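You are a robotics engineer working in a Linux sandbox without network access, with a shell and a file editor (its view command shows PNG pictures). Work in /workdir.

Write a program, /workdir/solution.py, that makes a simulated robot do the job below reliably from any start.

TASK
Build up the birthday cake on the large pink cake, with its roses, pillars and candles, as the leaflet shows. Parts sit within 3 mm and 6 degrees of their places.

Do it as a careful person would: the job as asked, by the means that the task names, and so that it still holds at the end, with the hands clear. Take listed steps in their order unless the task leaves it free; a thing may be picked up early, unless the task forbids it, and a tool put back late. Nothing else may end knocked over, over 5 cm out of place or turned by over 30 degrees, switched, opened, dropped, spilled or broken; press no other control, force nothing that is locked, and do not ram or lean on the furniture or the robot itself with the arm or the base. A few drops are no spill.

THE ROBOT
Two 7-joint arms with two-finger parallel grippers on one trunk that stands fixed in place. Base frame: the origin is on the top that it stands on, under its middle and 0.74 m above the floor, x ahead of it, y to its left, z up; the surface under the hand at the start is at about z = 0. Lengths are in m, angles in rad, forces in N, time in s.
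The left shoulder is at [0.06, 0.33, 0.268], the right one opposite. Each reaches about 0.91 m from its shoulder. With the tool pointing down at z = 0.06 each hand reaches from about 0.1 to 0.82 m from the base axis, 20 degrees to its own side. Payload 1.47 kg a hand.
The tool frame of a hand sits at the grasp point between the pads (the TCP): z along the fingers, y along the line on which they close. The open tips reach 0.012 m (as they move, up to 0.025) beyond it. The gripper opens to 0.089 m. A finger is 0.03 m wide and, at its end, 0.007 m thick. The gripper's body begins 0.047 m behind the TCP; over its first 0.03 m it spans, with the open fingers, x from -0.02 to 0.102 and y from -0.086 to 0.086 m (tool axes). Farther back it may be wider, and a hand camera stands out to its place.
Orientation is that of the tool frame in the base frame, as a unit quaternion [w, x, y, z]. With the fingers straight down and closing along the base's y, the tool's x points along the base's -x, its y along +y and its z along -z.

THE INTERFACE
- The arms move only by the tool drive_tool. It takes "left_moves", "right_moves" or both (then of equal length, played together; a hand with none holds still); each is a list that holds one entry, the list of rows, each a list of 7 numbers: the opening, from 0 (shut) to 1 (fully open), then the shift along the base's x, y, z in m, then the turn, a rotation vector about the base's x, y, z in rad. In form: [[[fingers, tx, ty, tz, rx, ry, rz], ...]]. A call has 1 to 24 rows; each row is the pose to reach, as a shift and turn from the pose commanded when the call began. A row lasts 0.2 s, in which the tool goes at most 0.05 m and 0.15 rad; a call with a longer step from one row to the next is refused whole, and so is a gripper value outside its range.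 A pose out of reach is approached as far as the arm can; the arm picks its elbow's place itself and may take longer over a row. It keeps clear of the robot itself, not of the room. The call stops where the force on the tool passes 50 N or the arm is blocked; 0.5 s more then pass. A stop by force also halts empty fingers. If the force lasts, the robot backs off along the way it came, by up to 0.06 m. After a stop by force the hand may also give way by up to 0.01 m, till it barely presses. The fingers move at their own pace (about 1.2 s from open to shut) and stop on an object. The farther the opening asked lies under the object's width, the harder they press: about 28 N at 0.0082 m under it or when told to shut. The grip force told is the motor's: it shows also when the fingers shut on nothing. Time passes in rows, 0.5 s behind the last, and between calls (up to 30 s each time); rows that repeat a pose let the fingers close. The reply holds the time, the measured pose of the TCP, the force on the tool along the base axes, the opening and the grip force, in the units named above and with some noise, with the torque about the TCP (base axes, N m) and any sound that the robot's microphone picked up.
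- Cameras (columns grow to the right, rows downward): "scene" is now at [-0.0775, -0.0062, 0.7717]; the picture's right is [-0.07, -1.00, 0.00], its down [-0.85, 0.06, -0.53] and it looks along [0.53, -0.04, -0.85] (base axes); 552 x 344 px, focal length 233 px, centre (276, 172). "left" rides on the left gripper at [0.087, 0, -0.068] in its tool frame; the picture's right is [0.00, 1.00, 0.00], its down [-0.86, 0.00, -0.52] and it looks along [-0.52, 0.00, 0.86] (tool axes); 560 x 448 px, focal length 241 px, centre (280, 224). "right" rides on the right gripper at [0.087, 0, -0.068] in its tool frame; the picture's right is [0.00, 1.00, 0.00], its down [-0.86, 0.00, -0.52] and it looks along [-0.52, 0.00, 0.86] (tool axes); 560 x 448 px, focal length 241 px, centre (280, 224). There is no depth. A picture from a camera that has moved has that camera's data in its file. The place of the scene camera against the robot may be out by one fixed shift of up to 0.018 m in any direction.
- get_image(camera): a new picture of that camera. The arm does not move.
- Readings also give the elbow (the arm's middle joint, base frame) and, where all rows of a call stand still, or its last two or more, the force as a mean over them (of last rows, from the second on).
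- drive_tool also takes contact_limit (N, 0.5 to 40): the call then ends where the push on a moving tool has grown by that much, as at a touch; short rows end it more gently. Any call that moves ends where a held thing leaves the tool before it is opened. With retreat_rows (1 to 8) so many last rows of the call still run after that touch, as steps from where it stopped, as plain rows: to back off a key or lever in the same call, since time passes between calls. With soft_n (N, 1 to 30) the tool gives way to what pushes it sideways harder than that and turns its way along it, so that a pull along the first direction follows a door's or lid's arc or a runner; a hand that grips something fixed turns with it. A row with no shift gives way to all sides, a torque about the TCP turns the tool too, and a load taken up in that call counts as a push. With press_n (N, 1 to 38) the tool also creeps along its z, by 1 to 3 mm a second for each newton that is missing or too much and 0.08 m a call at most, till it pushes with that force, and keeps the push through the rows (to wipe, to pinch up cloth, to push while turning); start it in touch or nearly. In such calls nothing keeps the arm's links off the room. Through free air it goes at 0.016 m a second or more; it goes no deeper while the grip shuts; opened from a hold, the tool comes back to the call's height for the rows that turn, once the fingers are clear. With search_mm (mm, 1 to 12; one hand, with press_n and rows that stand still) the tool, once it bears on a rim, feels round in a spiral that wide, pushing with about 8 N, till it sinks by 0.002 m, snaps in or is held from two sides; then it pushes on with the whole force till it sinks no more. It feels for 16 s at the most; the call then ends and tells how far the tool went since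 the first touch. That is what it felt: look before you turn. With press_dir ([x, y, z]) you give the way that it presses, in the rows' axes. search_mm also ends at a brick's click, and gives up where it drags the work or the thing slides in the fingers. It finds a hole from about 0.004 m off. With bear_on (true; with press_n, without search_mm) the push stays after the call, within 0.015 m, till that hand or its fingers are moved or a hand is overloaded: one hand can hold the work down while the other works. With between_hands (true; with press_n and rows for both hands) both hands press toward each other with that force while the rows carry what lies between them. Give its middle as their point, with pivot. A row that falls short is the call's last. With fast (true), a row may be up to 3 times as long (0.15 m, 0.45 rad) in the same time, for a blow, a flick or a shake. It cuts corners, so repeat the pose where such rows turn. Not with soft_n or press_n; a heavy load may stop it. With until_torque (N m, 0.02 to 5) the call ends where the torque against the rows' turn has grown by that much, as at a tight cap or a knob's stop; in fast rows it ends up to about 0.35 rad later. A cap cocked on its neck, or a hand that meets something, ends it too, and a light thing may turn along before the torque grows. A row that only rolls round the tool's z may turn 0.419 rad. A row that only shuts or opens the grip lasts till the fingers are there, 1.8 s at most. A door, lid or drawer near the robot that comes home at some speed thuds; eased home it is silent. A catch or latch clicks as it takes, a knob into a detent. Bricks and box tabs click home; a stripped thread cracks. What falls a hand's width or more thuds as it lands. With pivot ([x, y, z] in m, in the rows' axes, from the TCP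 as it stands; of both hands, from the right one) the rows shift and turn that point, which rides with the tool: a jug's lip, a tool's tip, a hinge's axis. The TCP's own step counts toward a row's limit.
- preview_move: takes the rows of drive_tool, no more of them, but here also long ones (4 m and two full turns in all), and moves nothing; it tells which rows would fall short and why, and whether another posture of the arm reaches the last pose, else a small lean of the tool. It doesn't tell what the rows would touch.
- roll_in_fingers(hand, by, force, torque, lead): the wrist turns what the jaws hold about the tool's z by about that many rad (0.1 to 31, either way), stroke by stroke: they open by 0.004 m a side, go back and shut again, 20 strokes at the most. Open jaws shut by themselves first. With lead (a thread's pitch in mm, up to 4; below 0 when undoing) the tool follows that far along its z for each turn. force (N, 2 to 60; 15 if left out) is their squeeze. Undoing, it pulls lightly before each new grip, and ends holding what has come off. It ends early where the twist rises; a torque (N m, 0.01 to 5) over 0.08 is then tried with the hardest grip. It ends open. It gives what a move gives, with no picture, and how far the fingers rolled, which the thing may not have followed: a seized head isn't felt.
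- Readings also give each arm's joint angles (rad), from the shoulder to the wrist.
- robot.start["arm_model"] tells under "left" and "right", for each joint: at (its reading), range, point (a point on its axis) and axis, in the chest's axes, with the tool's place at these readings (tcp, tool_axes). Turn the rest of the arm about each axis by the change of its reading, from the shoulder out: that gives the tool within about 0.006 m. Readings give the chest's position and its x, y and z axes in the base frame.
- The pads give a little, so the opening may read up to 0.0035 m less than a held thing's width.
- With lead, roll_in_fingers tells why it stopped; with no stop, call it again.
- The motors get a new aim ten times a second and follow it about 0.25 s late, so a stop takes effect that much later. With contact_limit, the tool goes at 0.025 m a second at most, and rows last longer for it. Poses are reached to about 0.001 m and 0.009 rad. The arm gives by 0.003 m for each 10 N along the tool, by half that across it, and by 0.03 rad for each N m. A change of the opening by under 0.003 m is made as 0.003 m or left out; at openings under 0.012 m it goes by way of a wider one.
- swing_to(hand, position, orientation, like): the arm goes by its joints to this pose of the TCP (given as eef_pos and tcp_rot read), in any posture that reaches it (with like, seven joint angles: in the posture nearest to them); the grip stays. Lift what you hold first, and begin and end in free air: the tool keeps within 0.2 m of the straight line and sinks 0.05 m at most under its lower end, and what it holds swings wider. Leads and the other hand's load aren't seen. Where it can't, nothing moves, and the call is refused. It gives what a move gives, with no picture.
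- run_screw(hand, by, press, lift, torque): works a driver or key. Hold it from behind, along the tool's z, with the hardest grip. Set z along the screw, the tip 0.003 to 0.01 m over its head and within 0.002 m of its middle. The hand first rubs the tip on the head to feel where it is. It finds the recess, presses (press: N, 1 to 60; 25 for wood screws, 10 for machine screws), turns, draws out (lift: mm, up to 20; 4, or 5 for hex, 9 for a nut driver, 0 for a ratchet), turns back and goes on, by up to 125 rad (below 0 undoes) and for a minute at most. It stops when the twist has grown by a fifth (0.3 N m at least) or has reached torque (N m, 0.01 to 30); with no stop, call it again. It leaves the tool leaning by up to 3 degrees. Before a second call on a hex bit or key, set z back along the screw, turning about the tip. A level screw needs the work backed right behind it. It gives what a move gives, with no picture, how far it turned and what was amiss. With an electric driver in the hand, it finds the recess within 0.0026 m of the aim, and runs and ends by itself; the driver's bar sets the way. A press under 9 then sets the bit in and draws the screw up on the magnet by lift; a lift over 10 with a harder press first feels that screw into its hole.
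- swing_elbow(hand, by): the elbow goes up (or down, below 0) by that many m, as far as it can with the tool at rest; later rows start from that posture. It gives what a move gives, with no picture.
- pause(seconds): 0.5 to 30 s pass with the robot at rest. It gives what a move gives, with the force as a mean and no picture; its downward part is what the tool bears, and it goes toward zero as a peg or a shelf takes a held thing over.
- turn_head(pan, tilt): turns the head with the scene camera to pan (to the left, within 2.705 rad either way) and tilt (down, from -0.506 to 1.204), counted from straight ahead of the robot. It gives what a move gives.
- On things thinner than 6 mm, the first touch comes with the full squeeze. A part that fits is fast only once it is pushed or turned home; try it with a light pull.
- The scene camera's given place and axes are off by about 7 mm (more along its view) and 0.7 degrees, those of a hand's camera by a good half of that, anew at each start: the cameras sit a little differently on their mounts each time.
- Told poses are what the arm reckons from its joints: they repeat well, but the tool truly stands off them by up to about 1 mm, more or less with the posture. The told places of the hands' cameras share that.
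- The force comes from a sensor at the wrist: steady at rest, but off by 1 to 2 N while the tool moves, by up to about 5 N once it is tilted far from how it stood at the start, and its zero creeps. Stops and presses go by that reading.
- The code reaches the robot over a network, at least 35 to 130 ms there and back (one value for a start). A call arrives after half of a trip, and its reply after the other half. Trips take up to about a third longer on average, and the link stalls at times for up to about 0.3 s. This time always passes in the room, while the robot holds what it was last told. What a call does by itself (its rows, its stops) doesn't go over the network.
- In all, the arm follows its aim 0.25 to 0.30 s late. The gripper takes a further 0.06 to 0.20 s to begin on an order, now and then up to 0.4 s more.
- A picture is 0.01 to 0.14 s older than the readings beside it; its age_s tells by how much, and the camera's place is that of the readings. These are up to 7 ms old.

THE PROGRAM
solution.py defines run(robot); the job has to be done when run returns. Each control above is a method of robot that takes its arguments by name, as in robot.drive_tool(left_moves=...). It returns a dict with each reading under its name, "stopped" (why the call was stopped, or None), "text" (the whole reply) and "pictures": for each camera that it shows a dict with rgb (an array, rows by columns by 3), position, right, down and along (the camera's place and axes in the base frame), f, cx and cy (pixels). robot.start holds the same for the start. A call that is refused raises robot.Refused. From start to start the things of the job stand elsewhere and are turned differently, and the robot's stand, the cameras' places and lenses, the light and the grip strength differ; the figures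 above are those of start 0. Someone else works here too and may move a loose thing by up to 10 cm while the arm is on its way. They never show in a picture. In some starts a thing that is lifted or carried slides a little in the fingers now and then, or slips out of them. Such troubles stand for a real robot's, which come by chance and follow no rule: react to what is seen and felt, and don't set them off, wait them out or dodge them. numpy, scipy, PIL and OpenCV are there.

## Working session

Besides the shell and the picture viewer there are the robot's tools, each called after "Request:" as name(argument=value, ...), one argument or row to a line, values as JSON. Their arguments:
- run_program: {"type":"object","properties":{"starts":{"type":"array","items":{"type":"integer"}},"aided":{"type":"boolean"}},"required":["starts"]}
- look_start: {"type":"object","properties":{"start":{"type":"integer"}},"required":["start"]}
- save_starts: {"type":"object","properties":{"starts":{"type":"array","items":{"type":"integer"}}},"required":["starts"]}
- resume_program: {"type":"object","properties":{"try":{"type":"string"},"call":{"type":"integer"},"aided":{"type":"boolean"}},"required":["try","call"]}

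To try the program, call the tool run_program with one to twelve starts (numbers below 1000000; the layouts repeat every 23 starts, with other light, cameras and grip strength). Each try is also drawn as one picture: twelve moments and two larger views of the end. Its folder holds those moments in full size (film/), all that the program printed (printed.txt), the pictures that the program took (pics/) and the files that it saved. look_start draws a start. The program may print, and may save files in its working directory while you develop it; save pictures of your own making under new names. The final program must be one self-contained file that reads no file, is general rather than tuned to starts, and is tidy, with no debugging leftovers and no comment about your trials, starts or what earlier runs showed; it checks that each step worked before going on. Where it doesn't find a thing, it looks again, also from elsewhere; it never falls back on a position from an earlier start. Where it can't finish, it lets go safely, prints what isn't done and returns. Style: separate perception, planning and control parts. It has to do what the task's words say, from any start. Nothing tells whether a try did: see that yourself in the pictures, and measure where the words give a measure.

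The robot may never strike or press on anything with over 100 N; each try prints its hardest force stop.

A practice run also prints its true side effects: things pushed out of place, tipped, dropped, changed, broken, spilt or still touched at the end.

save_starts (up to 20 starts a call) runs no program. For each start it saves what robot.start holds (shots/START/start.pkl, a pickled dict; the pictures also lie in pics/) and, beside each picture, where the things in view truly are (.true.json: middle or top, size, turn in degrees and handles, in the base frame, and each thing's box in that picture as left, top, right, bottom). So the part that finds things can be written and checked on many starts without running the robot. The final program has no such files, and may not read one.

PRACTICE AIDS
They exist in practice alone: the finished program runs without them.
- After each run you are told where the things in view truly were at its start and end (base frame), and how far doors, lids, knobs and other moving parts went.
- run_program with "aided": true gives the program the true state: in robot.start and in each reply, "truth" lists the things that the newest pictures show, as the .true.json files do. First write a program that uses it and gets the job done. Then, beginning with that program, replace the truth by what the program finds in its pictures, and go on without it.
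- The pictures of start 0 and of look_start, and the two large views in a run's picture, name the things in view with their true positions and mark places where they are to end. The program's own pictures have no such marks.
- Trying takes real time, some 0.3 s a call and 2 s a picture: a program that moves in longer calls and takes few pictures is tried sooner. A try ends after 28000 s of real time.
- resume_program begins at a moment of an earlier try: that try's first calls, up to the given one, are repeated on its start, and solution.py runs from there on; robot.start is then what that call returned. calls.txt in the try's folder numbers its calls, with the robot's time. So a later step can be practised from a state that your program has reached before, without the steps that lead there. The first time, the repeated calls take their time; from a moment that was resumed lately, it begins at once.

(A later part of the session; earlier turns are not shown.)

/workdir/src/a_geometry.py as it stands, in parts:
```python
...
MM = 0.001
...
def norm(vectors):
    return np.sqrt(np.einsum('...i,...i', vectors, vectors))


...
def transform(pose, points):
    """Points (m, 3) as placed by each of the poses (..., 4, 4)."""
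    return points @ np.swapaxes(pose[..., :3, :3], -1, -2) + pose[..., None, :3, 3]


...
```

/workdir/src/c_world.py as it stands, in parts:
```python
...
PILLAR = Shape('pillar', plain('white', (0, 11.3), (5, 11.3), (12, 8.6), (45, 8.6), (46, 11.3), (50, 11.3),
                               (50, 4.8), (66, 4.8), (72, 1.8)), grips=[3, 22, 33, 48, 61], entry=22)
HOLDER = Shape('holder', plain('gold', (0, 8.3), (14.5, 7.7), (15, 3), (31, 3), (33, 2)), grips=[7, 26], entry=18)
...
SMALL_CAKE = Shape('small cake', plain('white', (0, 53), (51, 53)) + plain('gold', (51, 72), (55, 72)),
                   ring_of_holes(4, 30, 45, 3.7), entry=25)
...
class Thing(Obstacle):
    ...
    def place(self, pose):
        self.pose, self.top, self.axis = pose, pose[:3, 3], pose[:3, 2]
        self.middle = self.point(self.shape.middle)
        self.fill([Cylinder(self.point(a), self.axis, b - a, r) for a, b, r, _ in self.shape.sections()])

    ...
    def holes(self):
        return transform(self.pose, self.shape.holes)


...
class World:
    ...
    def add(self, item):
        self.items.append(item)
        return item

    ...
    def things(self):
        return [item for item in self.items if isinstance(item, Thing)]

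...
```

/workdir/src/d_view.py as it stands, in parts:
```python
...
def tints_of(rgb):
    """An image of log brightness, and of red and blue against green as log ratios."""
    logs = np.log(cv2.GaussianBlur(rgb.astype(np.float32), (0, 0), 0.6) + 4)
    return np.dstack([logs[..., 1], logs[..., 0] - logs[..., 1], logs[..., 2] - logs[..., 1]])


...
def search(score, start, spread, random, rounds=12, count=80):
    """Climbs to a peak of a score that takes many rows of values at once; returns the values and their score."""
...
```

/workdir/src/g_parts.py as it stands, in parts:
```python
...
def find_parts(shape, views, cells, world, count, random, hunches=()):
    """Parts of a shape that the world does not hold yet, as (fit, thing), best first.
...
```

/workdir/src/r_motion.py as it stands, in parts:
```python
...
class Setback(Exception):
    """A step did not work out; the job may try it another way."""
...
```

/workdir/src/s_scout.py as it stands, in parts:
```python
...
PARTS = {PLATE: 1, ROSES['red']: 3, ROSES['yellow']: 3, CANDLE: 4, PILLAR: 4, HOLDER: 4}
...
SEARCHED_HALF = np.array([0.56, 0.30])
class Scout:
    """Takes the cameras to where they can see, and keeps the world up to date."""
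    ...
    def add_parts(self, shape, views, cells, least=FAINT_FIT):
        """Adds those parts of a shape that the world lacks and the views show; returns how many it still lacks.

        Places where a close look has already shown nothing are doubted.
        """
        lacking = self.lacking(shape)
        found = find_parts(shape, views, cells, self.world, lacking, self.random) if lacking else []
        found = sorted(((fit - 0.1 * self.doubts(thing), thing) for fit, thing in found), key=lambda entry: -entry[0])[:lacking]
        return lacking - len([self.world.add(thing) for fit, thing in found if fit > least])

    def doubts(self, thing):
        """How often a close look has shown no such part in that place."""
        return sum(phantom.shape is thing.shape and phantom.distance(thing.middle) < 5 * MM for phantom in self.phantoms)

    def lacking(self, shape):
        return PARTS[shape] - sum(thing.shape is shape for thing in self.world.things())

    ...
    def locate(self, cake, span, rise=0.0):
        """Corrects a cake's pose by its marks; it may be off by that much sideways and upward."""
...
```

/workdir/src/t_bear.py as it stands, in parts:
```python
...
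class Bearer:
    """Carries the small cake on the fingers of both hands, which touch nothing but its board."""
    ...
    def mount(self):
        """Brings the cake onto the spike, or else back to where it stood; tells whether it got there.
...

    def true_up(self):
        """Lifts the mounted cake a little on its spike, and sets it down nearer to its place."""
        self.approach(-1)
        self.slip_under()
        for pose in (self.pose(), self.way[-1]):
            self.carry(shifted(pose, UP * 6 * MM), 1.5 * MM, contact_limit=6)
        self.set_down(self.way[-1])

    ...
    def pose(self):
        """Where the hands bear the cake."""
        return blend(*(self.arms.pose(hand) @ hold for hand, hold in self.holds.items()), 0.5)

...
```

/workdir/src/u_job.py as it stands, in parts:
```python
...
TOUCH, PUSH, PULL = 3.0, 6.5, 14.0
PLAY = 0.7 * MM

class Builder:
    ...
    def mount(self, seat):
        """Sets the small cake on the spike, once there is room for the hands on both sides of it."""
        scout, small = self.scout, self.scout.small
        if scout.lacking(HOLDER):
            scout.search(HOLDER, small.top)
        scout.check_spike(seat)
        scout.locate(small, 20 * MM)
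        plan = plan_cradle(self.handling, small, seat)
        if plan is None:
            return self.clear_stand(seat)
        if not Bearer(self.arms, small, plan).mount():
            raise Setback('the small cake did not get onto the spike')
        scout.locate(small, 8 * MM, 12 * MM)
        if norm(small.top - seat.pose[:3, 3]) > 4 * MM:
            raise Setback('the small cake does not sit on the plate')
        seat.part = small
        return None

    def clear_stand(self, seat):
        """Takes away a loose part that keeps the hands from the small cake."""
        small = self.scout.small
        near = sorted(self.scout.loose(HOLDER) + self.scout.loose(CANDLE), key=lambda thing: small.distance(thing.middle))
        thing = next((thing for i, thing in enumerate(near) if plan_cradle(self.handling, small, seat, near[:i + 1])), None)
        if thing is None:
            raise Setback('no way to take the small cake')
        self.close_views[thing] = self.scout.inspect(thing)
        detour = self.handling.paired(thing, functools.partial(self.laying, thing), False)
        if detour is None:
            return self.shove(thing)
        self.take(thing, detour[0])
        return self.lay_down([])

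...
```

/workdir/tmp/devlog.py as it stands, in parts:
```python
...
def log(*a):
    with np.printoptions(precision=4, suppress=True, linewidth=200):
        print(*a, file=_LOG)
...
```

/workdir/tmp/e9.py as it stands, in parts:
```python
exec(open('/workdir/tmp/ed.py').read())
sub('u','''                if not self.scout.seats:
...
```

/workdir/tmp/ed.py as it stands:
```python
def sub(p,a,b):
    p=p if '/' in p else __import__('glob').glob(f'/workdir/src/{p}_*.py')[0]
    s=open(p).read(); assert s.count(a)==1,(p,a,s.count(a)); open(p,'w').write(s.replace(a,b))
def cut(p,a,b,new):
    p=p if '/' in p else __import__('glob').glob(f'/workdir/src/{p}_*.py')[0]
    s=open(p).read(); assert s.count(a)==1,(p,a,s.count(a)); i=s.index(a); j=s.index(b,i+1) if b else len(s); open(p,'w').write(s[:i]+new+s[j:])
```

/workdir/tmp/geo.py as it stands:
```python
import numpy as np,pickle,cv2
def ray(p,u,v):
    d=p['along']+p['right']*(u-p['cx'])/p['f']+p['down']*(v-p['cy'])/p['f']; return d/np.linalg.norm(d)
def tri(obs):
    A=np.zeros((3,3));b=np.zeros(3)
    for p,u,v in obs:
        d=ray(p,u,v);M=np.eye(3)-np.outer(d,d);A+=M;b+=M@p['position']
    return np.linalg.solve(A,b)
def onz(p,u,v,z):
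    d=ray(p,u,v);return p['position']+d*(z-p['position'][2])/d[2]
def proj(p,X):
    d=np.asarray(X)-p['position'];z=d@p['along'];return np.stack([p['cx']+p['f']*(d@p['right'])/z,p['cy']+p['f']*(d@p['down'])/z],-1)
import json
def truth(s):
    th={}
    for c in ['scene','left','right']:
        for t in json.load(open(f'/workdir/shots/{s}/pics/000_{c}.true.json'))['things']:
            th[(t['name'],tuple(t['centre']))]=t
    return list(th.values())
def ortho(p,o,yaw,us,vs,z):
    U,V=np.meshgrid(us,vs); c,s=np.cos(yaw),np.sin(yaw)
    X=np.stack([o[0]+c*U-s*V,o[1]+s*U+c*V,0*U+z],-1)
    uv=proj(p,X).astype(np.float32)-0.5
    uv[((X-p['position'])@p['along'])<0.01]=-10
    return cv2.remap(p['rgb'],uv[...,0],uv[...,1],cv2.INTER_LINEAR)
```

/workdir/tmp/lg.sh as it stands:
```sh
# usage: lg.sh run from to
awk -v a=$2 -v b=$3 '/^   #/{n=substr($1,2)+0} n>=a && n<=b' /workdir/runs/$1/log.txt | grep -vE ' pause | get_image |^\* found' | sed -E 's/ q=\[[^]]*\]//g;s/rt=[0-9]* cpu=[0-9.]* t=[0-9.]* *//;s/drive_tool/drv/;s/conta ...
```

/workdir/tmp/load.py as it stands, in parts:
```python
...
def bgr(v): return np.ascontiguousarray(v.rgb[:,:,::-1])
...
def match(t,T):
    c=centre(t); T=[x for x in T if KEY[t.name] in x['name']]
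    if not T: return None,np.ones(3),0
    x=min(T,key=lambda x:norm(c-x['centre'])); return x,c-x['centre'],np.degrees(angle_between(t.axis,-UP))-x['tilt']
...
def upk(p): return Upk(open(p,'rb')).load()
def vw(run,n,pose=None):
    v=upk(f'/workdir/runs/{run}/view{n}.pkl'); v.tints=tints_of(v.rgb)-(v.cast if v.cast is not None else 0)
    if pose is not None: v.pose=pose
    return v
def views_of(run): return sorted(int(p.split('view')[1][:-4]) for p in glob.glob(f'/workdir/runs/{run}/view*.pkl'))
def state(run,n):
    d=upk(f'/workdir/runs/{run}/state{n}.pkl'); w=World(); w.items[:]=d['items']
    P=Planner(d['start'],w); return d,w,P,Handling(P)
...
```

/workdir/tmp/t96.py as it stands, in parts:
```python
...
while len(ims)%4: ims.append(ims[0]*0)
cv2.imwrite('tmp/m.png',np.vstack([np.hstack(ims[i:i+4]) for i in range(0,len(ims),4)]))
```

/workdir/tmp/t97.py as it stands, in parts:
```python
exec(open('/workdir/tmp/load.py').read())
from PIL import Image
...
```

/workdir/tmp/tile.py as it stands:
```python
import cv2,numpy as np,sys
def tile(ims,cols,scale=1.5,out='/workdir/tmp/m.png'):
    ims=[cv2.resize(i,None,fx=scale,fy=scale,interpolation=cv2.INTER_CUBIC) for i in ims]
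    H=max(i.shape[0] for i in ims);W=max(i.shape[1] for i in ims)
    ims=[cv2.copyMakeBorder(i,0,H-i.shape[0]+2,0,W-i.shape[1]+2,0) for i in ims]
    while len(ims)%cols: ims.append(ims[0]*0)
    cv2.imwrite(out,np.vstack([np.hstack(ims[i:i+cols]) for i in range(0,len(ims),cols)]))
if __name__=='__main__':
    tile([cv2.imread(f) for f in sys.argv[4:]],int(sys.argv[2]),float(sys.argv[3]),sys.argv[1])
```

```bash
cd /workdir && sed -n '294,316p' runs/035_start104/log.txt | grep -v "pause\|get_image" | sed 's/ q=\[[^]]*\]//g; s/rt=[0-9]* cpu=[0-9.]* //' | cut -c1-170; python3 - <<'EOF'
exec(open('/workdir/tmp/load.py').read())
run='035_start104'; ims=[]
for st in (59,83,229):
    d,w,P,H=state(run,st)
    print(st,[(t.name[:6],np.round(t.middle*1000).astype(int).tolist()) for t in w.things() if t.shape is PILLAR or 'rose' in t.name])
for n in (65,86,232,236,241,259,274,281):
    v=vw(run,n); im=bgr(v).copy(); cv2.putText(im,str(n),(5,25),0,0.8,(0,255,255),2); ims.append(cv2.resize(im,(480,384)))
cv2.imwrite('tmp/m.png',np.vstack([np.hstack(ims[i:i+4]) for i in range(0,len(ims),4)]))
EOF
```

```text
* plan pillar r b90 t0 w38 c1.1 > None
   #237 drive_tool t=390.1  right n=1 d=[0. 0. 0.] p=[0.6472, -0.2607, 0.098] F=[-0.53, 0.47, -0.13] w=0.0372
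   #238 swing_to t=392.0  right err=[ 0.3 -0.6 -0.4] dq=0.02 p=[0.67, -0.2784, 0.1582] F=[-0.2, 0.5, -0.2] w=0.0372
   #239 swing_to t=393.7  right err=[ 0.2  0.3 -0.1] dq=0.01 p=[0.6728, -0.3098, 0.0928] F=[-0.1, 0.2, -0.6] w=0.0372
* check at [ 0.665 -0.291  0.021] err [0.5 0.1 0.2] tilt 90/91 241
   #242 drive_tool t=396.3  right n=3 d=[  0.6   0.3 -32.4] p=[0.6731, -0.3107, 0.06] F=[-0.1, 0.3, -0.2] w=0.0372
   #243 drive_tool t=398.5 contact_limit=4.0 right n=8 d=[ -0.4   0.5 -21.9] p=[0.6733, -0.3096, 0.0386] F=[-0.03, 0.33, -0.27] w=0.0372
   #244 drive_tool t=399.9  right n=1 d=[0. 0. 0.] p=[0.6733, -0.3096, 0.0388] F=[-0.07, 0.38, -0.01] w=0.0228
   #245 drive_tool t=401.1 contact_limit=14.0 right n=3 d=[ 0.  0. 15.] p=[0.6727, -0.3096, 0.0535] F=[0.0, 0.3, -0.4] w=0.0228
   #246 drive_tool t=402.1  right n=2 d=[-0.  -0.6 29.6] p=[0.6726, -0.3105, 0.0827] F=[-0.1, 0.4, -0.7] w=0.0228
* serves True r b90 t3 w32 c0.5
   #248 swing_to t=406.8  right err=[-0.9 -0.4 -0.4] dq=0.09 p=[0.4103, -0.173, 0.1217] F=[0.0, 0.4, -0.6] w=0.0228
   #249 swing_to t=408.7  right err=[ 0.1 -0.6 -0.3] dq=0.05 p=[0.2694, -0.1125, 0.0751] F=[-0.1, 0.1, -0.3] w=0.0228
   #251 drive_tool t=411.5  right n=2 d=[ -0.1   0.5 -29.6] p=[0.269, -0.112, 0.0461] F=[-0.1, 0.4, -0.2] w=0.0228
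   #252 drive_tool t=414.1 contact_limit=3.0 right n=10 d=[  0.3   0.1 -16.7] p=[0.2694, -0.1116, 0.0291] F=[-0.1, 0.1, -0.4] w=0.0228
   #253 drive_tool t=415.1  right n=1 d=[0. 0. 0.] p=[0.2693, -0.1116, 0.0291] F=[-0.01, 0.24, -0.2] w=0.0316
   #254 drive_tool t=416.3  right n=3 d=[ 0.  0. 15.] p=[0.2698, -0.1106, 0.0439] F=[-0.1, 0.2, -0.3] w=0.0316
   #255 drive_tool t=417.3  right n=2 d=[-0.4 -1.  30.2] p=[0.2691, -0.1124, 0.0746] F=[-0.1, 0.2, -0.3] w=0.0316
== STATE 255 pillar 3 t=417.3 rt=893
59 [('red ro', [471, -230, 36]), ('red ro', [691, -245, 36]), ('red ro', [781, -151, 21]), ('yellow', [555, 61, 36]), ('yellow', [618, -262, 36]), ('yellow', [655, -418, 21]), ('pillar', [688, -123, 22]), ('pillar', [640, -287, 30]), ('pillar', [567, -414, 12]), ('pillar', [553, -6, 21])]
83 [('red ro', [471, -230, 36]), ('red ro', [691, -245, 36]), ('red ro', [781, -151, 21]), ('yellow', [555, 61, 36]), ('yellow', [618, -262, 36]), ('yellow', [655, -418, 21]), ('pillar', [640, -287, 30]), ('pillar', [567, -414, 12]), ('pillar', [553, -6, 21]), ('pillar', [685, -322, 23])]
229 [('red ro', [471, -230, 36]), ('red ro', [691, -245, 36]), ('red ro', [781, -151, 21]), ('yellow', [555, 61, 36]), ('yellow', [618, -262, 36]), ('yellow', [655, -418, 21]), ('pillar', [640, -287, 30]), ('pillar', [685, -322, 23]), ('pillar', [491, -31, 110]), ('pillar', [661, -282, 22])]
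```

View /workdir/tmp/m.png

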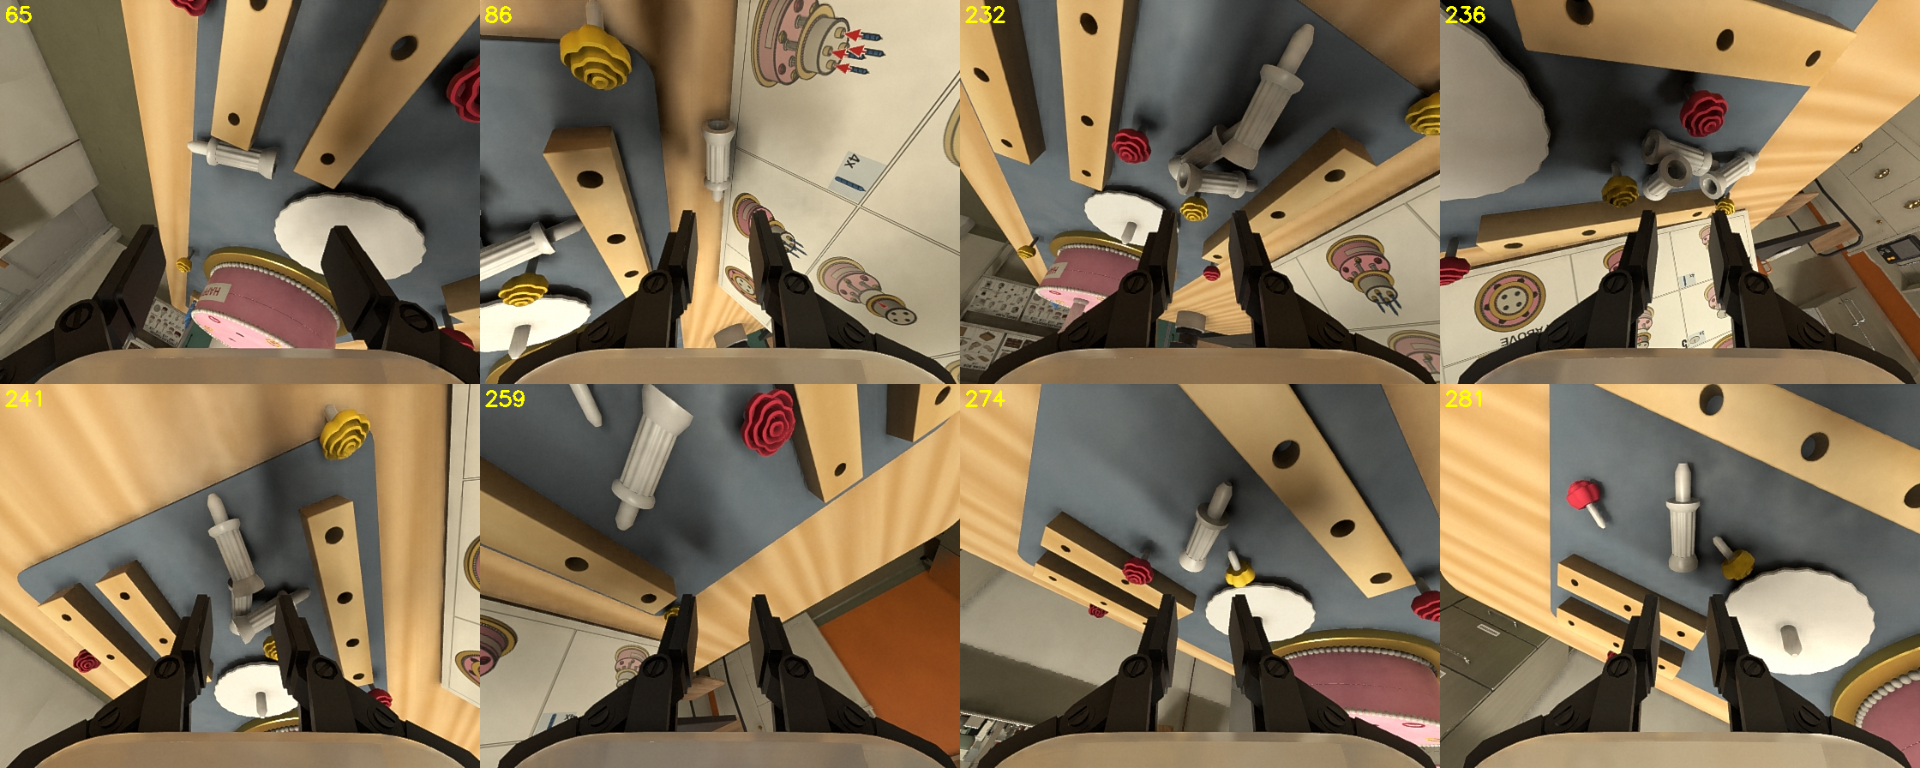

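```bash
cd /workdir && grep -n "found" runs/035_start104/log.txt | head -30 | cut -c1-100 | tr '\n' ';'; echo; sed -n '/def free_spots/,/def shoving/p' src/n_grasp.py; sed -n '/^def find_parts/,$p' src/g_parts.py
```

```text
64:* found plate [0.67 0.09 0.08 0.07];65:* found red rose [0.8  0.77 0.72];66:* found yellow rose [0.71 0.62 0.55 0.12 0.11 0.06 0.05];67:* found candle [0.49 0.44 0.37 0.36];68:* found pillar [0.67 0.53 0.48 0.26 0.13 0.  ];69:* found holder [ 0.47  0.47  0.42  0.38  0.06  0.04  0.01  0.   -0.04];78:* found pillar [0.51];109:* found pillar [0.42];141:* found pillar [0.51];190:* found pillar [0.03];196:* found pillar [-0.05];201:* found pillar [-0.04];212:* found pillar [-0.15 -0.16 -0.24];219:* found pillar [ 0.2   0.11  0.08  0.07 -0.22];246:* found pillar [ 0.11 -0.16 -0.18];261:* found pillar [ 0.48  0.04 -0.09 -0.18];271:* found pillar [];282:* found pillar [0.49 0.11 0.04];292:* found pillar [0.41];325:* found pillar [-0.17];336:* found pillar [ 0.52 -0.02 -0.26];345:* found pillar [0.42];392:* found pillar [0.5];442:* found pillar [];453:* found pillar [ 0.15  0.04 -0.  ];460:* found pillar [-0.19 -0.21 -0.4  -1.26];488:* found pillar [ 0.53  0.25  0.12  0.02 -0.04];498:* found pillar [0.46];545:* found plate [0.59];
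    def free_spots(self, hand, board, thing, count=8):
        """Roomy places on the mat or just beside it that suit the hand, best first."""
        spots = transform(board, grid(np.arange(-0.38, 0.39, 0.02), np.arange(-0.22, 0.11, 0.02), [0]))
        level = np.stack([level_under(spots + 0.04 * way, [self.world.mat()]) for way in circle(8)])
        spots = (spots * [1, 1, 0] + level[0, :, None] * UP)[np.ptp(level, axis=0) == 0]
        room = self.world.room(spots + 0.02 * UP, [thing])
        span = norm((spots - self.planner.arms[hand].shoulder)[:, :2])
        room -= max(thing.shape.radius - 0.015, 0)
        costs = ramp(room, 0.09, 0.04) + 3 * np.abs(span - 0.48) + 10 * (room < 0.045)
        costs += 3 * ramp(norm((spots - transform(board, STAND_PLACE[None]))[:, :2]), 0.2, 0.14)
        chosen = []
        while len(chosen) < count:
            chosen.append(spots[costs.argmin()])
            costs = costs + 2 * ramp(norm(spots - chosen[-1]), 0.06, 0)
        return np.array(chosen)

    def ways_out(self, thing):
        """Level shifts that take a part from its corner into the open without running into anything, and their costs."""
        headings, lengths = circle(24) @ self.world.mat().axes.T, np.arange(19) * 12 * MM
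        shifts = (headings[:, None] * lengths[:, None]).reshape(-1, 3)
        balls = thing.shape.balls(thing.pose)
        gaps = self.world.clearance(balls[:, :3] + shifts[:, None], balls[:, 3], [thing]).reshape(len(headings), -1)
        levels = level_under(thing.middle + shifts, [self.world.mat()]).reshape(gaps.shape)
        passable = (gaps > np.minimum(gaps[:, :1], 0) - 3 * MM) & (levels == levels[:, :1])
        line = thing.top + np.outer(np.linspace(0, thing.shape.length, 5), thing.axis)
        room = self.world.room(line + shifts[:, None], [thing]).min(1) - thing.shape.radius
        useful = np.logical_and.accumulate(passable, 1).ravel() & (room > max(room[0], 0) + 5 * MM)
        return shifts[useful], (4 * ramp(room, 30 * MM, 0) + 12 * norm(shifts))[useful]

    def tips_behind(self, thing, shifts):
        """Ways to set shut fingers behind a part, to push it along the shifts: the shift's number, tool, opening and cost."""
        floor = level_under(thing.middle, [self.world.mat()])
        heights = np.arange(floor + 3 * MM, max(thing.middle[2] + 0.3 * thing.shape.radius, floor + 4 * MM), 5 * MM)[:3]
        way, turn, lean, height, aside = grid(range(len(shifts)), np.arange(4) * np.pi / 2, [0, 0.35, -0.35],
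                                              heights, np.array([0, 3, -3]) * MM).T
        ahead, balls = unit(shifts[way.astype(int)]), thing.shape.balls(thing.pose)
        rear = (ahead @ (thing.middle - balls[:, :3]).T + balls[:, 3]).max(1) + PAD_HALF_WIDTH * (1.2 + np.abs(lean))
        tips = thing.middle * [1, 1, 0] - ahead * rear[:, None] + np.cross(UP, ahead) * aside[:, None]
        tips[:, 2] = height + PAD_HALF_WIDTH * np.abs(np.sin(lean))
        tools = upright(tips, azimuth_of(ahead) + turn) @ frame(about(1, lean)) @ frame(origin=-UP * finger_reach(0))
        costs = 60 * (height - floor) + 100 * np.abs(aside) + np.abs(np.cos(turn)) + 2 * np.abs(lean)
        return way.astype(int), tools, 0 * way, costs

    def tips_on_top(self, thing, shifts):
        """The same for finger tips that are set on top of a part, to drag it."""
        depth = min(thing.shape.grips, key=lambda grip: abs(grip - thing.shape.middle))
        radius = thing.shape.radius_at(depth)
        way, gap, flip, lean = grid(range(len(shifts)), [1, 0], [0, np.pi], [0, 0.3, -0.3]).T
        openings = np.round(gap * radius, 3) * (radius > 6 * MM)
        touch = thing.point(depth) + np.outer(np.sqrt(radius ** 2 - openings ** 2 / 4), UP)
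        tips = np.c_[PAD_HALF_WIDTH * np.sign(lean), 0 * lean, -finger_reach(openings)]
        tools = upright(touch, azimuth_of(thing.axis) + flip) @ frame(about(1, lean)) @ frame(origin=tips)
        return way.astype(int), tools, openings, 5 - gap + 3 * np.abs(lean)

    def shoving(self, thing, on_top):
def find_parts(shape, views, cells, world, count, random, hunches=()):
    """Parts of a shape that the world does not hold yet, as (fit, thing), best first.

    About `count` are expected; `hunches` are spots to try besides those that the colour points to.
    """
    colour, size = shape.colours[0], min(shape.radius, 25 * MM)
    alike = [solid for item in world.items for solid in item.solids_of(colour, LOOK_ALIKE.get(colour, colour))]
    plain_views = [view.past(world.solids()) for view in views]
    views = [view.blind_to(alike) for view in plain_views]
    spots, found = coloured_spots(views, colour, cells, size, 2 * count + 3), []
    for spot, usable in [(spot, views) for spot in spots] + [(spot, plain_views) for spot in hunches]:
        near = nearest_views(usable, spot)
        if len(near) >= 2 and not (count and any(fit > SURE_FIT and thing.distance(spot) < 0 for fit, thing in found)):
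            pose, fit = Fitter(shape, near, random, world.platforms(spot, 0.08)).any_way(spot)
            found.append((fit, Thing(shape, pose)))
    kept = []
    for fit, thing in sorted(found, key=lambda entry: -entry[0]):
        if min(item.distance(thing.middle) for item in world.items + [other for _, other in kept]) > 3 * MM:
            kept.append((fit, thing))
    return kept
```

```bash
cd /workdir && cat > tmp/t98.py <<'EOF'
import glob,re
N={'plate':1,'red rose':3,'yellow rose':3,'candle':4,'pillar':4,'holder':4}
for p in sorted(glob.glob('runs/0[23]*/log.txt')):
    L=open(p).read().split('== STATE')[0]
    F=[(m.group(1),[float(x) for x in m.group(2).split()]) for m in re.finditer(r'\* found (.*?) \[(.*?)\]',L)]
    if not F: continue
    odd=[(n,f[:N[n]+1]) for n,f in F[:6] if len(f)<N[n] or f[N[n]-1]<0.33 or (len(f)>N[n] and f[N[n]]>0.17)]
    if odd or len(F)>6: print(p.split('/')[1],'L',int(p.split('start')[1].split('/')[0])%23,odd,F[6:])
EOF
python3 tmp/t98.py | cut -c1-230; ls -d runs/0[23]*/log.txt | wc -l
```

```text
020_start10 L 10 [('pillar', [0.67, 0.59, 0.59, 0.56, 0.27])] []
020_start12 L 12 [('candle', [0.34, 0.31, 0.31, 0.29, 0.05]), ('pillar', [0.66, 0.56, 0.48, 0.42, 0.26])] []
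020_start15 L 15 [('yellow rose', [0.74, 0.66, 0.63, 0.2]), ('candle', [0.35, 0.32, 0.3, 0.29]), ('pillar', [0.58, 0.54, 0.54, 0.53, 0.25]), ('holder', [0.56, 0.54, 0.51, 0.49, 0.23])] []
020_start16 L 16 [('yellow rose', [0.72, 0.66, 0.58, 0.2]), ('candle', [0.37, 0.33, 0.3, 0.3]), ('pillar', [0.63, 0.61, 0.56, 0.5, 0.22])] []
020_start17 L 17 [('plate', [0.62, 0.18]), ('pillar', [0.61, 0.59, 0.56, 0.52, 0.19]), ('holder', [0.59, 0.53, 0.48, 0.38, 0.25])] []
020_start18 L 18 [('candle', [0.28, 0.27, 0.26, 0.23]), ('pillar', [0.56, 0.56, 0.54, 0.51, 0.2]), ('holder', [0.56, 0.43, 0.42, 0.36, 0.21])] []
020_start19 L 19 [('plate', [0.69, 0.31]), ('yellow rose', [0.69, 0.67, 0.64, 0.22]), ('pillar', [0.62, 0.59, 0.59, 0.56, 0.19]), ('holder', [0.62, 0.6, 0.57, 0.54, 0.43])] []
020_start2 L 2 [('yellow rose', [0.74, 0.62, 0.6, 0.18]), ('candle', [0.38, 0.36, 0.35, 0.32]), ('pillar', [0.65, 0.61, 0.6, 0.49, 0.18]), ('holder', [0.47, 0.45, 0.41, 0.38, 0.33])] []
020_start4 L 4 [('plate', [0.67, 0.19]), ('yellow rose', [0.68, 0.68, 0.58, 0.18]), ('pillar', [0.66, 0.58, 0.57, 0.51, 0.21])] []
020_start5 L 5 [('plate', [0.68, 0.25]), ('yellow rose', [0.73, 0.7, 0.64, 0.18]), ('candle', [0.36, 0.35, 0.33, 0.31]), ('pillar', [0.64, 0.61, 0.59, 0.54, 0.29])] []
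020_start8 L 8 [('candle', [0.34, 0.34, 0.32, 0.29]), ('pillar', [0.65, 0.64, 0.63, 0.58, 0.25])] []
020_start9 L 9 [('plate', [0.68, 0.32]), ('pillar', [0.63, 0.61, 0.6, 0.59, 0.21]), ('holder', [0.5, 0.49, 0.46, 0.44, 0.18])] []
022_start23 L 0 [('pillar', [0.6, 0.56, 0.55, 0.48, 0.19])] []
022_start24 L 1 [('candle', [0.38, 0.31, 0.3, 0.27]), ('pillar', [0.64, 0.62, 0.47, 0.46, 0.2])] []
022_start25 L 2 [('yellow rose', [0.74, 0.62, 0.61, 0.2])] []
022_start26 L 3 [('yellow rose', [0.7, 0.68, 0.63, 0.23]), ('candle', [0.32, 0.31, 0.29, 0.26]), ('pillar', [0.64, 0.59, 0.53, 0.47, 0.23]), ('holder', [0.65, 0.59, 0.54, 0.4, 0.25])] []
022_start29 L 6 [('yellow rose', [0.61, 0.58, 0.57, 0.19]), ('candle', [0.38, 0.33, 0.32, 0.31]), ('pillar', [0.62, 0.6, 0.58, 0.58, 0.26])] []
022_start30 L 7 [('candle', [0.31, 0.27, 0.26, 0.25]), ('pillar', [0.58, 0.57, 0.56, 0.47, 0.29])] []
022_start32 L 9 [('plate', [0.66, 0.31]), ('candle', [0.21, 0.18, 0.17, 0.15]), ('pillar', [0.58, 0.57, 0.55, 0.47, 0.19]), ('holder', [0.41, 0.39, 0.32, 0.31, -0.04])] [('candle', [0.15, -0.06]), ('candle', [0.19])]
022_start34 L 11 [('plate', [0.66, 0.19]), ('yellow rose', [0.74, 0.71, 0.59, 0.19]), ('holder', [0.68, 0.56, 0.45, 0.43, 0.21])] []
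022_start35 L 12 [('plate', [0.67, 0.32]), ('candle', [0.34, 0.27, 0.27, 0.27]), ('pillar', [0.64, 0.53, 0.39, 0.27, 0.23])] []
022_start36 L 13 [('candle', [0.35, 0.32, 0.3, 0.28]), ('pillar', [0.63, 0.63, 0.59, 0.59, 0.22])] []
022_start39 L 16 [('plate', [0.68, 0.28]), ('yellow rose', [0.73, 0.67, 0.54, 0.19]), ('pillar', [0.65, 0.63, 0.56, 0.53, 0.2])] []
022_start41 L 18 [('candle', [0.32, 0.3, 0.28, 0.27, 0.08]), ('pillar', [0.56, 0.55, 0.54, 0.51, 0.22])] []
028_start22 L 22 [('pillar', [0.64, 0.62, 0.59, 0.54, 0.18])] []
028_start48 L 2 [('pillar', [0.6, 0.58, 0.56, 0.48, 0.18])] []
028_start50 L 4 [('pillar', [0.59, 0.54, 0.53, 0.45, 0.19]), ('holder', [0.59, 0.54, 0.43, 0.37, 0.24])] []
028_start52 L 6 [('yellow rose', [0.64, 0.63, 0.6, 0.23]), ('pillar', [0.63, 0.61, 0.58, 0.58, 0.29])] []
028_start53 L 7 [('candle', [0.37, 0.35, 0.33, 0.29]), ('pillar', [0.57, 0.56, 0.53, 0.44, 0.3])] []
028_start57 L 11 [('plate', [0.62, 0.18]), ('candle', [0.37, 0.33, 0.3, 0.28]), ('pillar', [0.56, 0.54, 0.54, 0.52, 0.36]), ('holder', [0.57, 0.38, 0.35, 0.34, 0.26])] []
028_start58 L 12 [('candle', [0.39, 0.36, 0.33, 0.3, 0.1]), ('pillar', [0.64, 0.51, 0.38, 0.23, 0.19])] []
028_start59 L 13 [('pillar', [0.64, 0.64, 0.61, 0.6, 0.26]), ('holder', [0.56, 0.5, 0.46, 0.36, 0.26])] []
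028_start61 L 15 [('pillar', [0.6, 0.54, 0.53, 0.5, 0.2])] []
028_start62 L 16 [('plate', [0.66, 0.18]), ('yellow rose', [0.7, 0.63, 0.55, 0.19]), ('candle', [0.45, 0.39, 0.39, 0.36, 0.21]), ('pillar', [0.61, 0.61, 0.54, 0.5, 0.21])] []
028_start63 L 17 [('candle', [0.35, 0.33, 0.31, 0.27]), ('pillar', [0.61, 0.57, 0.55, 0.51, 0.22])] []
028_start64 L 18 [('plate', [0.68, 0.29]), ('candle', [0.37, 0.35, 0.3, 0.28]), ('pillar', [0.64, 0.62, 0.6, 0.57, 0.24])] []
030_start10 L 10 [('plate', [0.7, 0.25]), ('pillar', [0.67, 0.6, 0.59, 0.55, 0.28])] []
030_start13 L 13 [('pillar', [0.66, 0.64, 0.61, 0.6, 0.23]), ('holder', [0.57, 0.56, 0.43, 0.43, 0.21])] []
030_start17 L 17 [('plate', [0.62, 0.21])] []
030_start18 L 18 [('candle', [0.35, 0.35, 0.34, 0.3]), ('pillar', [0.57, 0.55, 0.54, 0.52, 0.18])] []
030_start19 L 19 [('yellow rose', [0.7, 0.65, 0.58, 0.21])] []
030_start2 L 2 [('yellow rose', [0.74, 0.62, 0.61, 0.18]), ('pillar', [0.66, 0.61, 0.6, 0.48, 0.2]), ('holder', [0.46, 0.43, 0.43, 0.31, 0.08])] []
035_start101 L 9 [('plate', [0.69, 0.24]), ('candle', [0.38, 0.36, 0.33, 0.32]), ('pillar', [0.66, 0.64, 0.63, 0.63, 0.19])] []
035_start104 L 12 [('pillar', [0.67, 0.53, 0.48, 0.26, 0.13])] []
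035_start105 L 13 [('yellow rose', [0.67, 0.59, 0.57, 0.19]), ('pillar', [0.63, 0.6, 0.6, 0.58, 0.28]), ('holder', [0.56, 0.48, 0.41, 0.27, 0.02])] []
035_start121 L 6 [('yellow rose', [0.62, 0.6, 0.58, 0.19]), ('pillar', [0.64, 0.62, 0.58, 0.56, 0.33]), ('holder', [0.6, 0.56, 0.51, 0.46, 0.31])] []
035_start27 L 4 [('pillar', [0.6, 0.53, 0.52, 0.47, 0.2]), ('holder', [0.53, 0.51, 0.49, 0.41, 0.19])] []
56
```

```bash
cd /workdir && sed -n '/^def coloured_spots/,/^def find_parts/p' src/g_parts.py; cat > tmp/t99.py <<'EOF'
exec(open('/workdir/tmp/load.py').read())
import re
def survey_of(run):
    n=int(re.search(r'== STATE (\d+)',open(f'/workdir/runs/{run}/log.txt').read()).group(1))
    d,w,P,H=state(run,n); V=[]
    for k in [k for k in views_of(run) if k<=n][:-2]:
        v=upk(f'/workdir/runs/{run}/view{k}.pkl')
        if v.hand: v.tints=tints_of(v.rgb)-d['arms']['casts'][v.hand]; v.pose=v.tool@d['arms']['mounts'][v.hand]; V.append(v)
    T={(t['name'],tuple(t['centre'])):t for v in V for t in v.truth or []}
    sc=Scout.__new__(Scout); vars(sc).update(d['scout']); sc.world=w; sc.random=np.random.default_rng(0)
    return sc,V,list(T.values())
if __name__=='__main__':
  for run in sys.argv[1:]:
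    sc,V,T=survey_of(run); w=sc.world
    w.items[:]=[i for i in w.items if getattr(i,'shape',None) not in (PILLAR,HOLDER)]
    cells=sc.cells(sc.board[:3,3],SEARCHED_HALF,np.arange(1,14)*5*MM,5*MM)
    for k in range(2):
        t0=time.time(); found=find_parts(PILLAR,V,cells,w,sc.lacking(PILLAR),sc.random)
        print(run,k,[(round(float(f),2),round(float(norm(match(t,T)[1])*1000),1)) for f,t in found],round(time.time()-t0))
        for f,t in found[:sc.lacking(PILLAR)]:
            if f>0.6*found[0][0]: w.add(t)
        if not sc.lacking(PILLAR): break
EOF
python3 tmp/t99.py 022_start35 028_start58 035_start104 020_start12
```

```text
def coloured_spots(views, colour, cells, size, count):
    """The cells (x, y, z, 3) at which most views show a blob of the colour, best first."""
    votes = pooled(views, [likeness(colour, view.tints) for view in views], cells, 1.0)
    step = norm(cells[1, 0, 0] - cells[0, 0, 0])
    votes = ndimage.gaussian_filter(votes, size / step / 2, mode='constant')
    peaks = np.argwhere((votes == ndimage.maximum_filter(votes, 1 + 2 * int(size / step + 0.5))) & (votes > 0.12))
    peaks = peaks[np.argsort(-votes[tuple(peaks.T)])[:count]]
    return cells[tuple(peaks.T)]


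def find_parts(shape, views, cells, world, count, random, hunches=()):
022_start35 0 [(0.64, 1.4), (0.52, 0.8), (0.45, 1.8), (0.39, 0.7), (0.27, 150.4), (0.24, 632.6), (0.23, 708.4), (0.22, 657.2), (0.14, 757.1)] 9
028_start58 0 [(0.64, 1.7), (0.51, 0.9), (0.39, 1.6), (0.21, 631.5), (0.2, 713.5), (0.19, 713.6), (0.02, 165.2), (0.0, 194.8), (-0.02, 651.0)] 8
028_start58 1 [(0.5, 1.6), (0.21, 631.0), (0.19, 713.4), (0.17, 711.2)] 5
035_start104 0 [(0.67, 1.4), (0.53, 0.7), (0.48, 1.2), (0.26, 169.9), (0.14, 703.9), (-0.01, 192.6)] 8
035_start104 1 [(0.54, 1.2), (0.16, 707.8), (-0.01, 201.7), (-0.04, 128.7)] 5
020_start12 0 [(0.66, 1.7), (0.56, 0.1), (0.48, 1.6), (0.43, 0.8), (0.23, 710.2), (0.23, 273.1), (0.2, 268.2), (0.19, 718.2), (0.03, 649.1)] 9
```

```bash
cd /workdir && cat > tmp/e.py <<'EOF'
exec(open('/workdir/tmp/ed.py').read())
cut('s','''        Places where a close look has already shown nothing are doubted.''','''    def doubts(self''','''        Places where a close look has already shown nothing are doubted. The clearest parts are added first,
        for one that lies in a heap with them shows well only once they are known.
        """
        while lacking := self.lacking(shape):
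            found = find_parts(shape, views, cells, self.world, lacking, self.random)
            found = sorted(((fit - 0.1 * self.doubts(thing), thing) for fit, thing in found), key=lambda entry: -entry[0])[:lacking]
            if not [self.world.add(thing) for fit, thing in found if fit > max(least, 0.65 * found[0][0])]:
                break
        return lacking

''')
cut('u','''        if not Bearer(self.arms, small, plan).mount():''','''    def clear_stand(self''','''        bearer = Bearer(self.arms, small, plan)
        if not bearer.mount():
            raise Setback('the small cake did not get onto the spike')
        for attempts_left in (2, 1, 0):
            scout.locate(small, 8 * MM, 12 * MM)
            if norm(small.top - seat.pose[:3, 3]) > 4 * MM:
                raise Setback('the small cake does not sit on the plate')
            if bearer.miss() < SNUG or not attempts_left:
                break
            with contextlib.suppress(Setback):
                bearer.true_up()
        seat.part = small
        return None

''')
sub('u','PLAY = 0.7 * MM','PLAY, SNUG = 0.7 * MM, 1.7 * MM')
sub('t','''    def true_up(self):''','''    def miss(self):
        """How far the worst of the mounted cake's holes lies beside its place."""
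        return norm((self.cake.holes() - transform(self.way[-1], SMALL_CAKE.holes))[:, :2]).max()

    def true_up(self):''')
EOF
python3 tmp/e.py; cat > tmp/t100.py <<'EOF'
__name__='x'; exec(open('/workdir/tmp/t99.py').read())
for run in sys.argv[1:]:
    sc,V,T=survey_of(run); w=sc.world; t0=time.time()
    w.items[:]=[i for i in w.items if getattr(i,'shape',None) not in PARTS]
    cells=sc.cells(sc.board[:3,3],SEARCHED_HALF,np.arange(1,14)*5*MM,5*MM)
    lack=[sc.add_parts(s,V,cells) for s in PARTS]
    print(run,sum(lack),[(t.name,np.round(t.middle,3).tolist(),round(float(norm(match(t,T)[1])*1000),1)) for t in w.things() if t.shape in PARTS and norm(match(t,T)[1])>0.005],round(time.time()-t0),flush=True)
EOF
R=($(ls runs | grep "^028\|^030\|^035\|022_start3[025]")); export OMP_NUM_THREADS=1 OPENBLAS_NUM_THREADS=1; (timeout 560 python3 tmp/t100.py ${R[@]:0:13} > tmp/o1 2>&1 & timeout 560 python3 tmp/t100.py ${R[@]:13} > tmp/o2 2>&1; wait); cat tmp/o1 tmp/o2
```

```text
022_start30 0 [('candle', [0.323, 0.269, 0.037], 98.6), ('candle', [0.358, 0.234, 0.038], 48.5), ('candle', [0.288, 0.306, 0.037], 149.0), ('holder', [0.196, 0.299, 0.024], 448.1), ('holder', [0.249, 0.252, 0.033], 378.5)] 45
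022_start32 0 [('candle', [0.288, 0.306, 0.038], 48.0), ('holder', [0.244, 0.249, 0.034], 64.7)] 45
022_start35 0 [('yellow rose', [0.655, -0.418, 0.022], 10.5), ('candle', [0.273, 0.308, 0.038], 151.4), ('candle', [0.31, 0.271, 0.038], 99.0), ('candle', [0.345, 0.236, 0.038], 48.9), ('holder', [0.156, 0.224, 0.034], 227.7), ('holder', [0.221, 0.272, 0.034], 234.3)] 42
028_start22 0 [('yellow rose', [0.723, -0.183, 0.033], 11.5), ('candle', [0.286, 0.306, 0.037], 99.2), ('candle', [0.323, 0.272, 0.038], 48.9), ('holder', [0.264, 0.278, 0.034], 99.6)] 42
028_start48 0 [('red rose', [0.588, -0.168, 0.031], 9.2), ('candle', [0.645, 0.51, 0.038], 151.2), ('candle', [0.641, 0.409, 0.038], 50.1), ('candle', [0.643, 0.46, 0.038], 101.3), ('holder', [0.626, 0.541, 0.034], 243.9), ('holder', [0.59, 0.501, 0.034], 211.4)] 44
028_start50 0 [('candle', [0.619, 0.464, 0.038], 98.7), ('candle', [0.619, 0.515, 0.037], 149.9), ('candle', [0.619, 0.414, 0.038], 48.7), ('holder', [0.556, 0.563, 0.034], 270.2), ('holder', [0.598, 0.438, 0.026], 145.9)] 43
028_start52 0 [('candle', [0.619, 0.515, 0.037], 149.9), ('candle', [0.619, 0.414, 0.039], 48.7), ('candle', [0.619, 0.463, 0.04], 98.2), ('holder', [0.648, 0.509, 0.034], 406.3), ('holder', [0.65, 0.401, 0.034], 339.1)] 42
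028_start53 0 [('candle', [0.324, 0.269, 0.037], 97.6), ('candle', [0.358, 0.233, 0.038], 48.1), ('candle', [0.289, 0.305, 0.037], 147.8), ('holder', [0.197, 0.298, 0.023], 447.4), ('holder', [0.25, 0.252, 0.033], 377.4)] 37
028_start57 0 [('candle', [0.616, 0.512, 0.038], 151.8), ('candle', [0.615, 0.459, 0.038], 98.7), ('candle', [0.615, 0.409, 0.038], 49.3), ('holder', [0.525, 0.573, 0.024], 57.8)] 47
028_start58 0 [('candle', [0.308, 0.272, 0.038], 101.2), ('candle', [0.344, 0.236, 0.038], 50.3), ('candle', [0.273, 0.306, 0.038], 149.8), ('holder', [0.155, 0.224, 0.034], 227.8), ('holder', [0.219, 0.272, 0.033], 235.4)] 43
028_start59 0 [('yellow rose', [0.799, -0.243, 0.023], 10.3), ('candle', [0.268, 0.292, 0.037], 99.2), ('candle', [0.3, 0.255, 0.039], 50.3), ('holder', [0.263, 0.25, 0.034], 127.4)] 45
028_start61 0 [('candle', [0.286, 0.306, 0.037], 98.3), ('candle', [0.323, 0.27, 0.038], 47.8), ('holder', [0.224, 0.333, 0.024], 213.7)] 43
028_start63 0 [('candle', [0.283, 0.302, 0.038], 99.1), ('candle', [0.319, 0.267, 0.038], 48.6), ('holder', [0.207, 0.313, 0.023], 251.1), ('holder', [0.255, 0.227, 0.033], 152.4)] 43
028_start64 0 [('candle', [0.286, 0.307, 0.038], 149.3), ('candle', [0.323, 0.27, 0.038], 97.0), ('candle', [0.357, 0.234, 0.038], 47.6), ('holder', [0.151, 0.21, 0.034], 243.2), ('holder', [0.188, 0.25, 0.034], 212.8)] 45
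Traceback (most recent call last):
  File "/workdir/tmp/t100.py", line 3, in <module>
    sc,V,T=survey_of(run); w=sc.world; t0=time.time()
           ~~~~~~~~~^^^^^
  File "<string>", line 4, in survey_of
AttributeError: 'NoneType' object has no attribute 'group'
```

```bash
cd /workdir; ls; ls src tmp | head -200; wc -l src/*.py
```

```text
__pycache__
pics
runs
shots
solution.py
src
start0
tmp
src:
a_geometry.py
b_robot.py
c_world.py
d_view.py
e_scene.py
f_cakes.py
g_parts.py
h_marks.py
m_plan.py
n_grasp.py
o_cradle.py
r_motion.py
s_scout.py
t_bear.py
u_job.py
z_run.py

tmp:
all.sh
base.py
build.sh
cal0.pkl
cal1.pkl
cal11.pkl
cal13.pkl
cal18.pkl
cal19.pkl
cal2.pkl
cal3.pkl
cal4.pkl
cal6.pkl
cal7.pkl
cal9.pkl
cand.pkl
dev.py
devlog.py
dry.py
e.py
e1.py
e10.py
e2.py
e3.py
e4.py
e5.py
e6.py
e7.py
e8.py
e9.py
ed.py
exp_survey.py
fake.py
final_v1.py
final_v2.py
g_old.py
geo.py
insp.py
kin.py
l0.png
l1.png
lay0.pkl
lay1.pkl
lay11.pkl
lay13.pkl
lay18.pkl
lay19.pkl
lay2.pkl
lay3.pkl
lay4.pkl
lay6.pkl
lay7.pkl
lay9.pkl
lg.sh
load.py
m.png
m2.png
mont.py
mos.npy
o1
o1.txt
o2
o2.txt
parts0.pkl
parts1.pkl
parts11.pkl
parts13.pkl
parts18.pkl
parts19.pkl
parts2.pkl
parts3.pkl
parts4.pkl
parts6.pkl
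parts7.pkl
parts9.pkl
planeview.py
r0.py
r1.py
r2.py
r3.py
res.sh
s.png
src_bak1
src_bak2
src_bak3
src_bak4
src_bak5
src_bak6
sum.py
sw.pkl
t1.py
t10.py
t100.py
t11.py
t12.py
t13.py
t14.py
t15.py
t16.py
t17.py
t2.py
t20.py
t21.py
t22.py
t23.py
t24.py
t25.py
t26.py
t27.py
t28.py
t29.py
t3.py
t30.py
t31.py
t32.py
t33.py
t34.py
t35.py
t36.py
t37.py
t38.py
t39.py
t4.py
t40.py
t41.py
t42.py
t43.py
t44.py
t45.py
t46.py
t47.py
t48.py
t49.py
t5.py
t50.py
t51.py
t52.py
t53.py
t54.py
t55.py
t6.py
t60.py
t61.py
t62.py
t63.py
t64.py
t65.py
t66.py
t67.py
t68.py
t69.py
t7.py
t70.py
t71.py
t72.py
t8.py
t80.py
t81.py
t82.py
t83.py
t84.py
t85.py
t86.py
t87.py
t88.py
t89.py
t9.py
t90.py
t91.py
t92.py
t93.py
t94.py
t95.py
t96.py
t97.py
t98.py
t99.py
tile.py
var.py
x1.py
   205 src/a_geometry.py
   135 src/b_robot.py
   262 src/c_world.py
   139 src/d_view.py
    72 src/e_scene.py
   108 src/f_cakes.py
   188 src/g_parts.py
   153 src/h_marks.py
   201 src/m_plan.py
   277 src/n_grasp.py
    92 src/o_cradle.py
   212 src/r_motion.py
   334 src/s_scout.py
   160 src/t_bear.py
   362 src/u_job.py
     9 src/z_run.py
  2909 total
```

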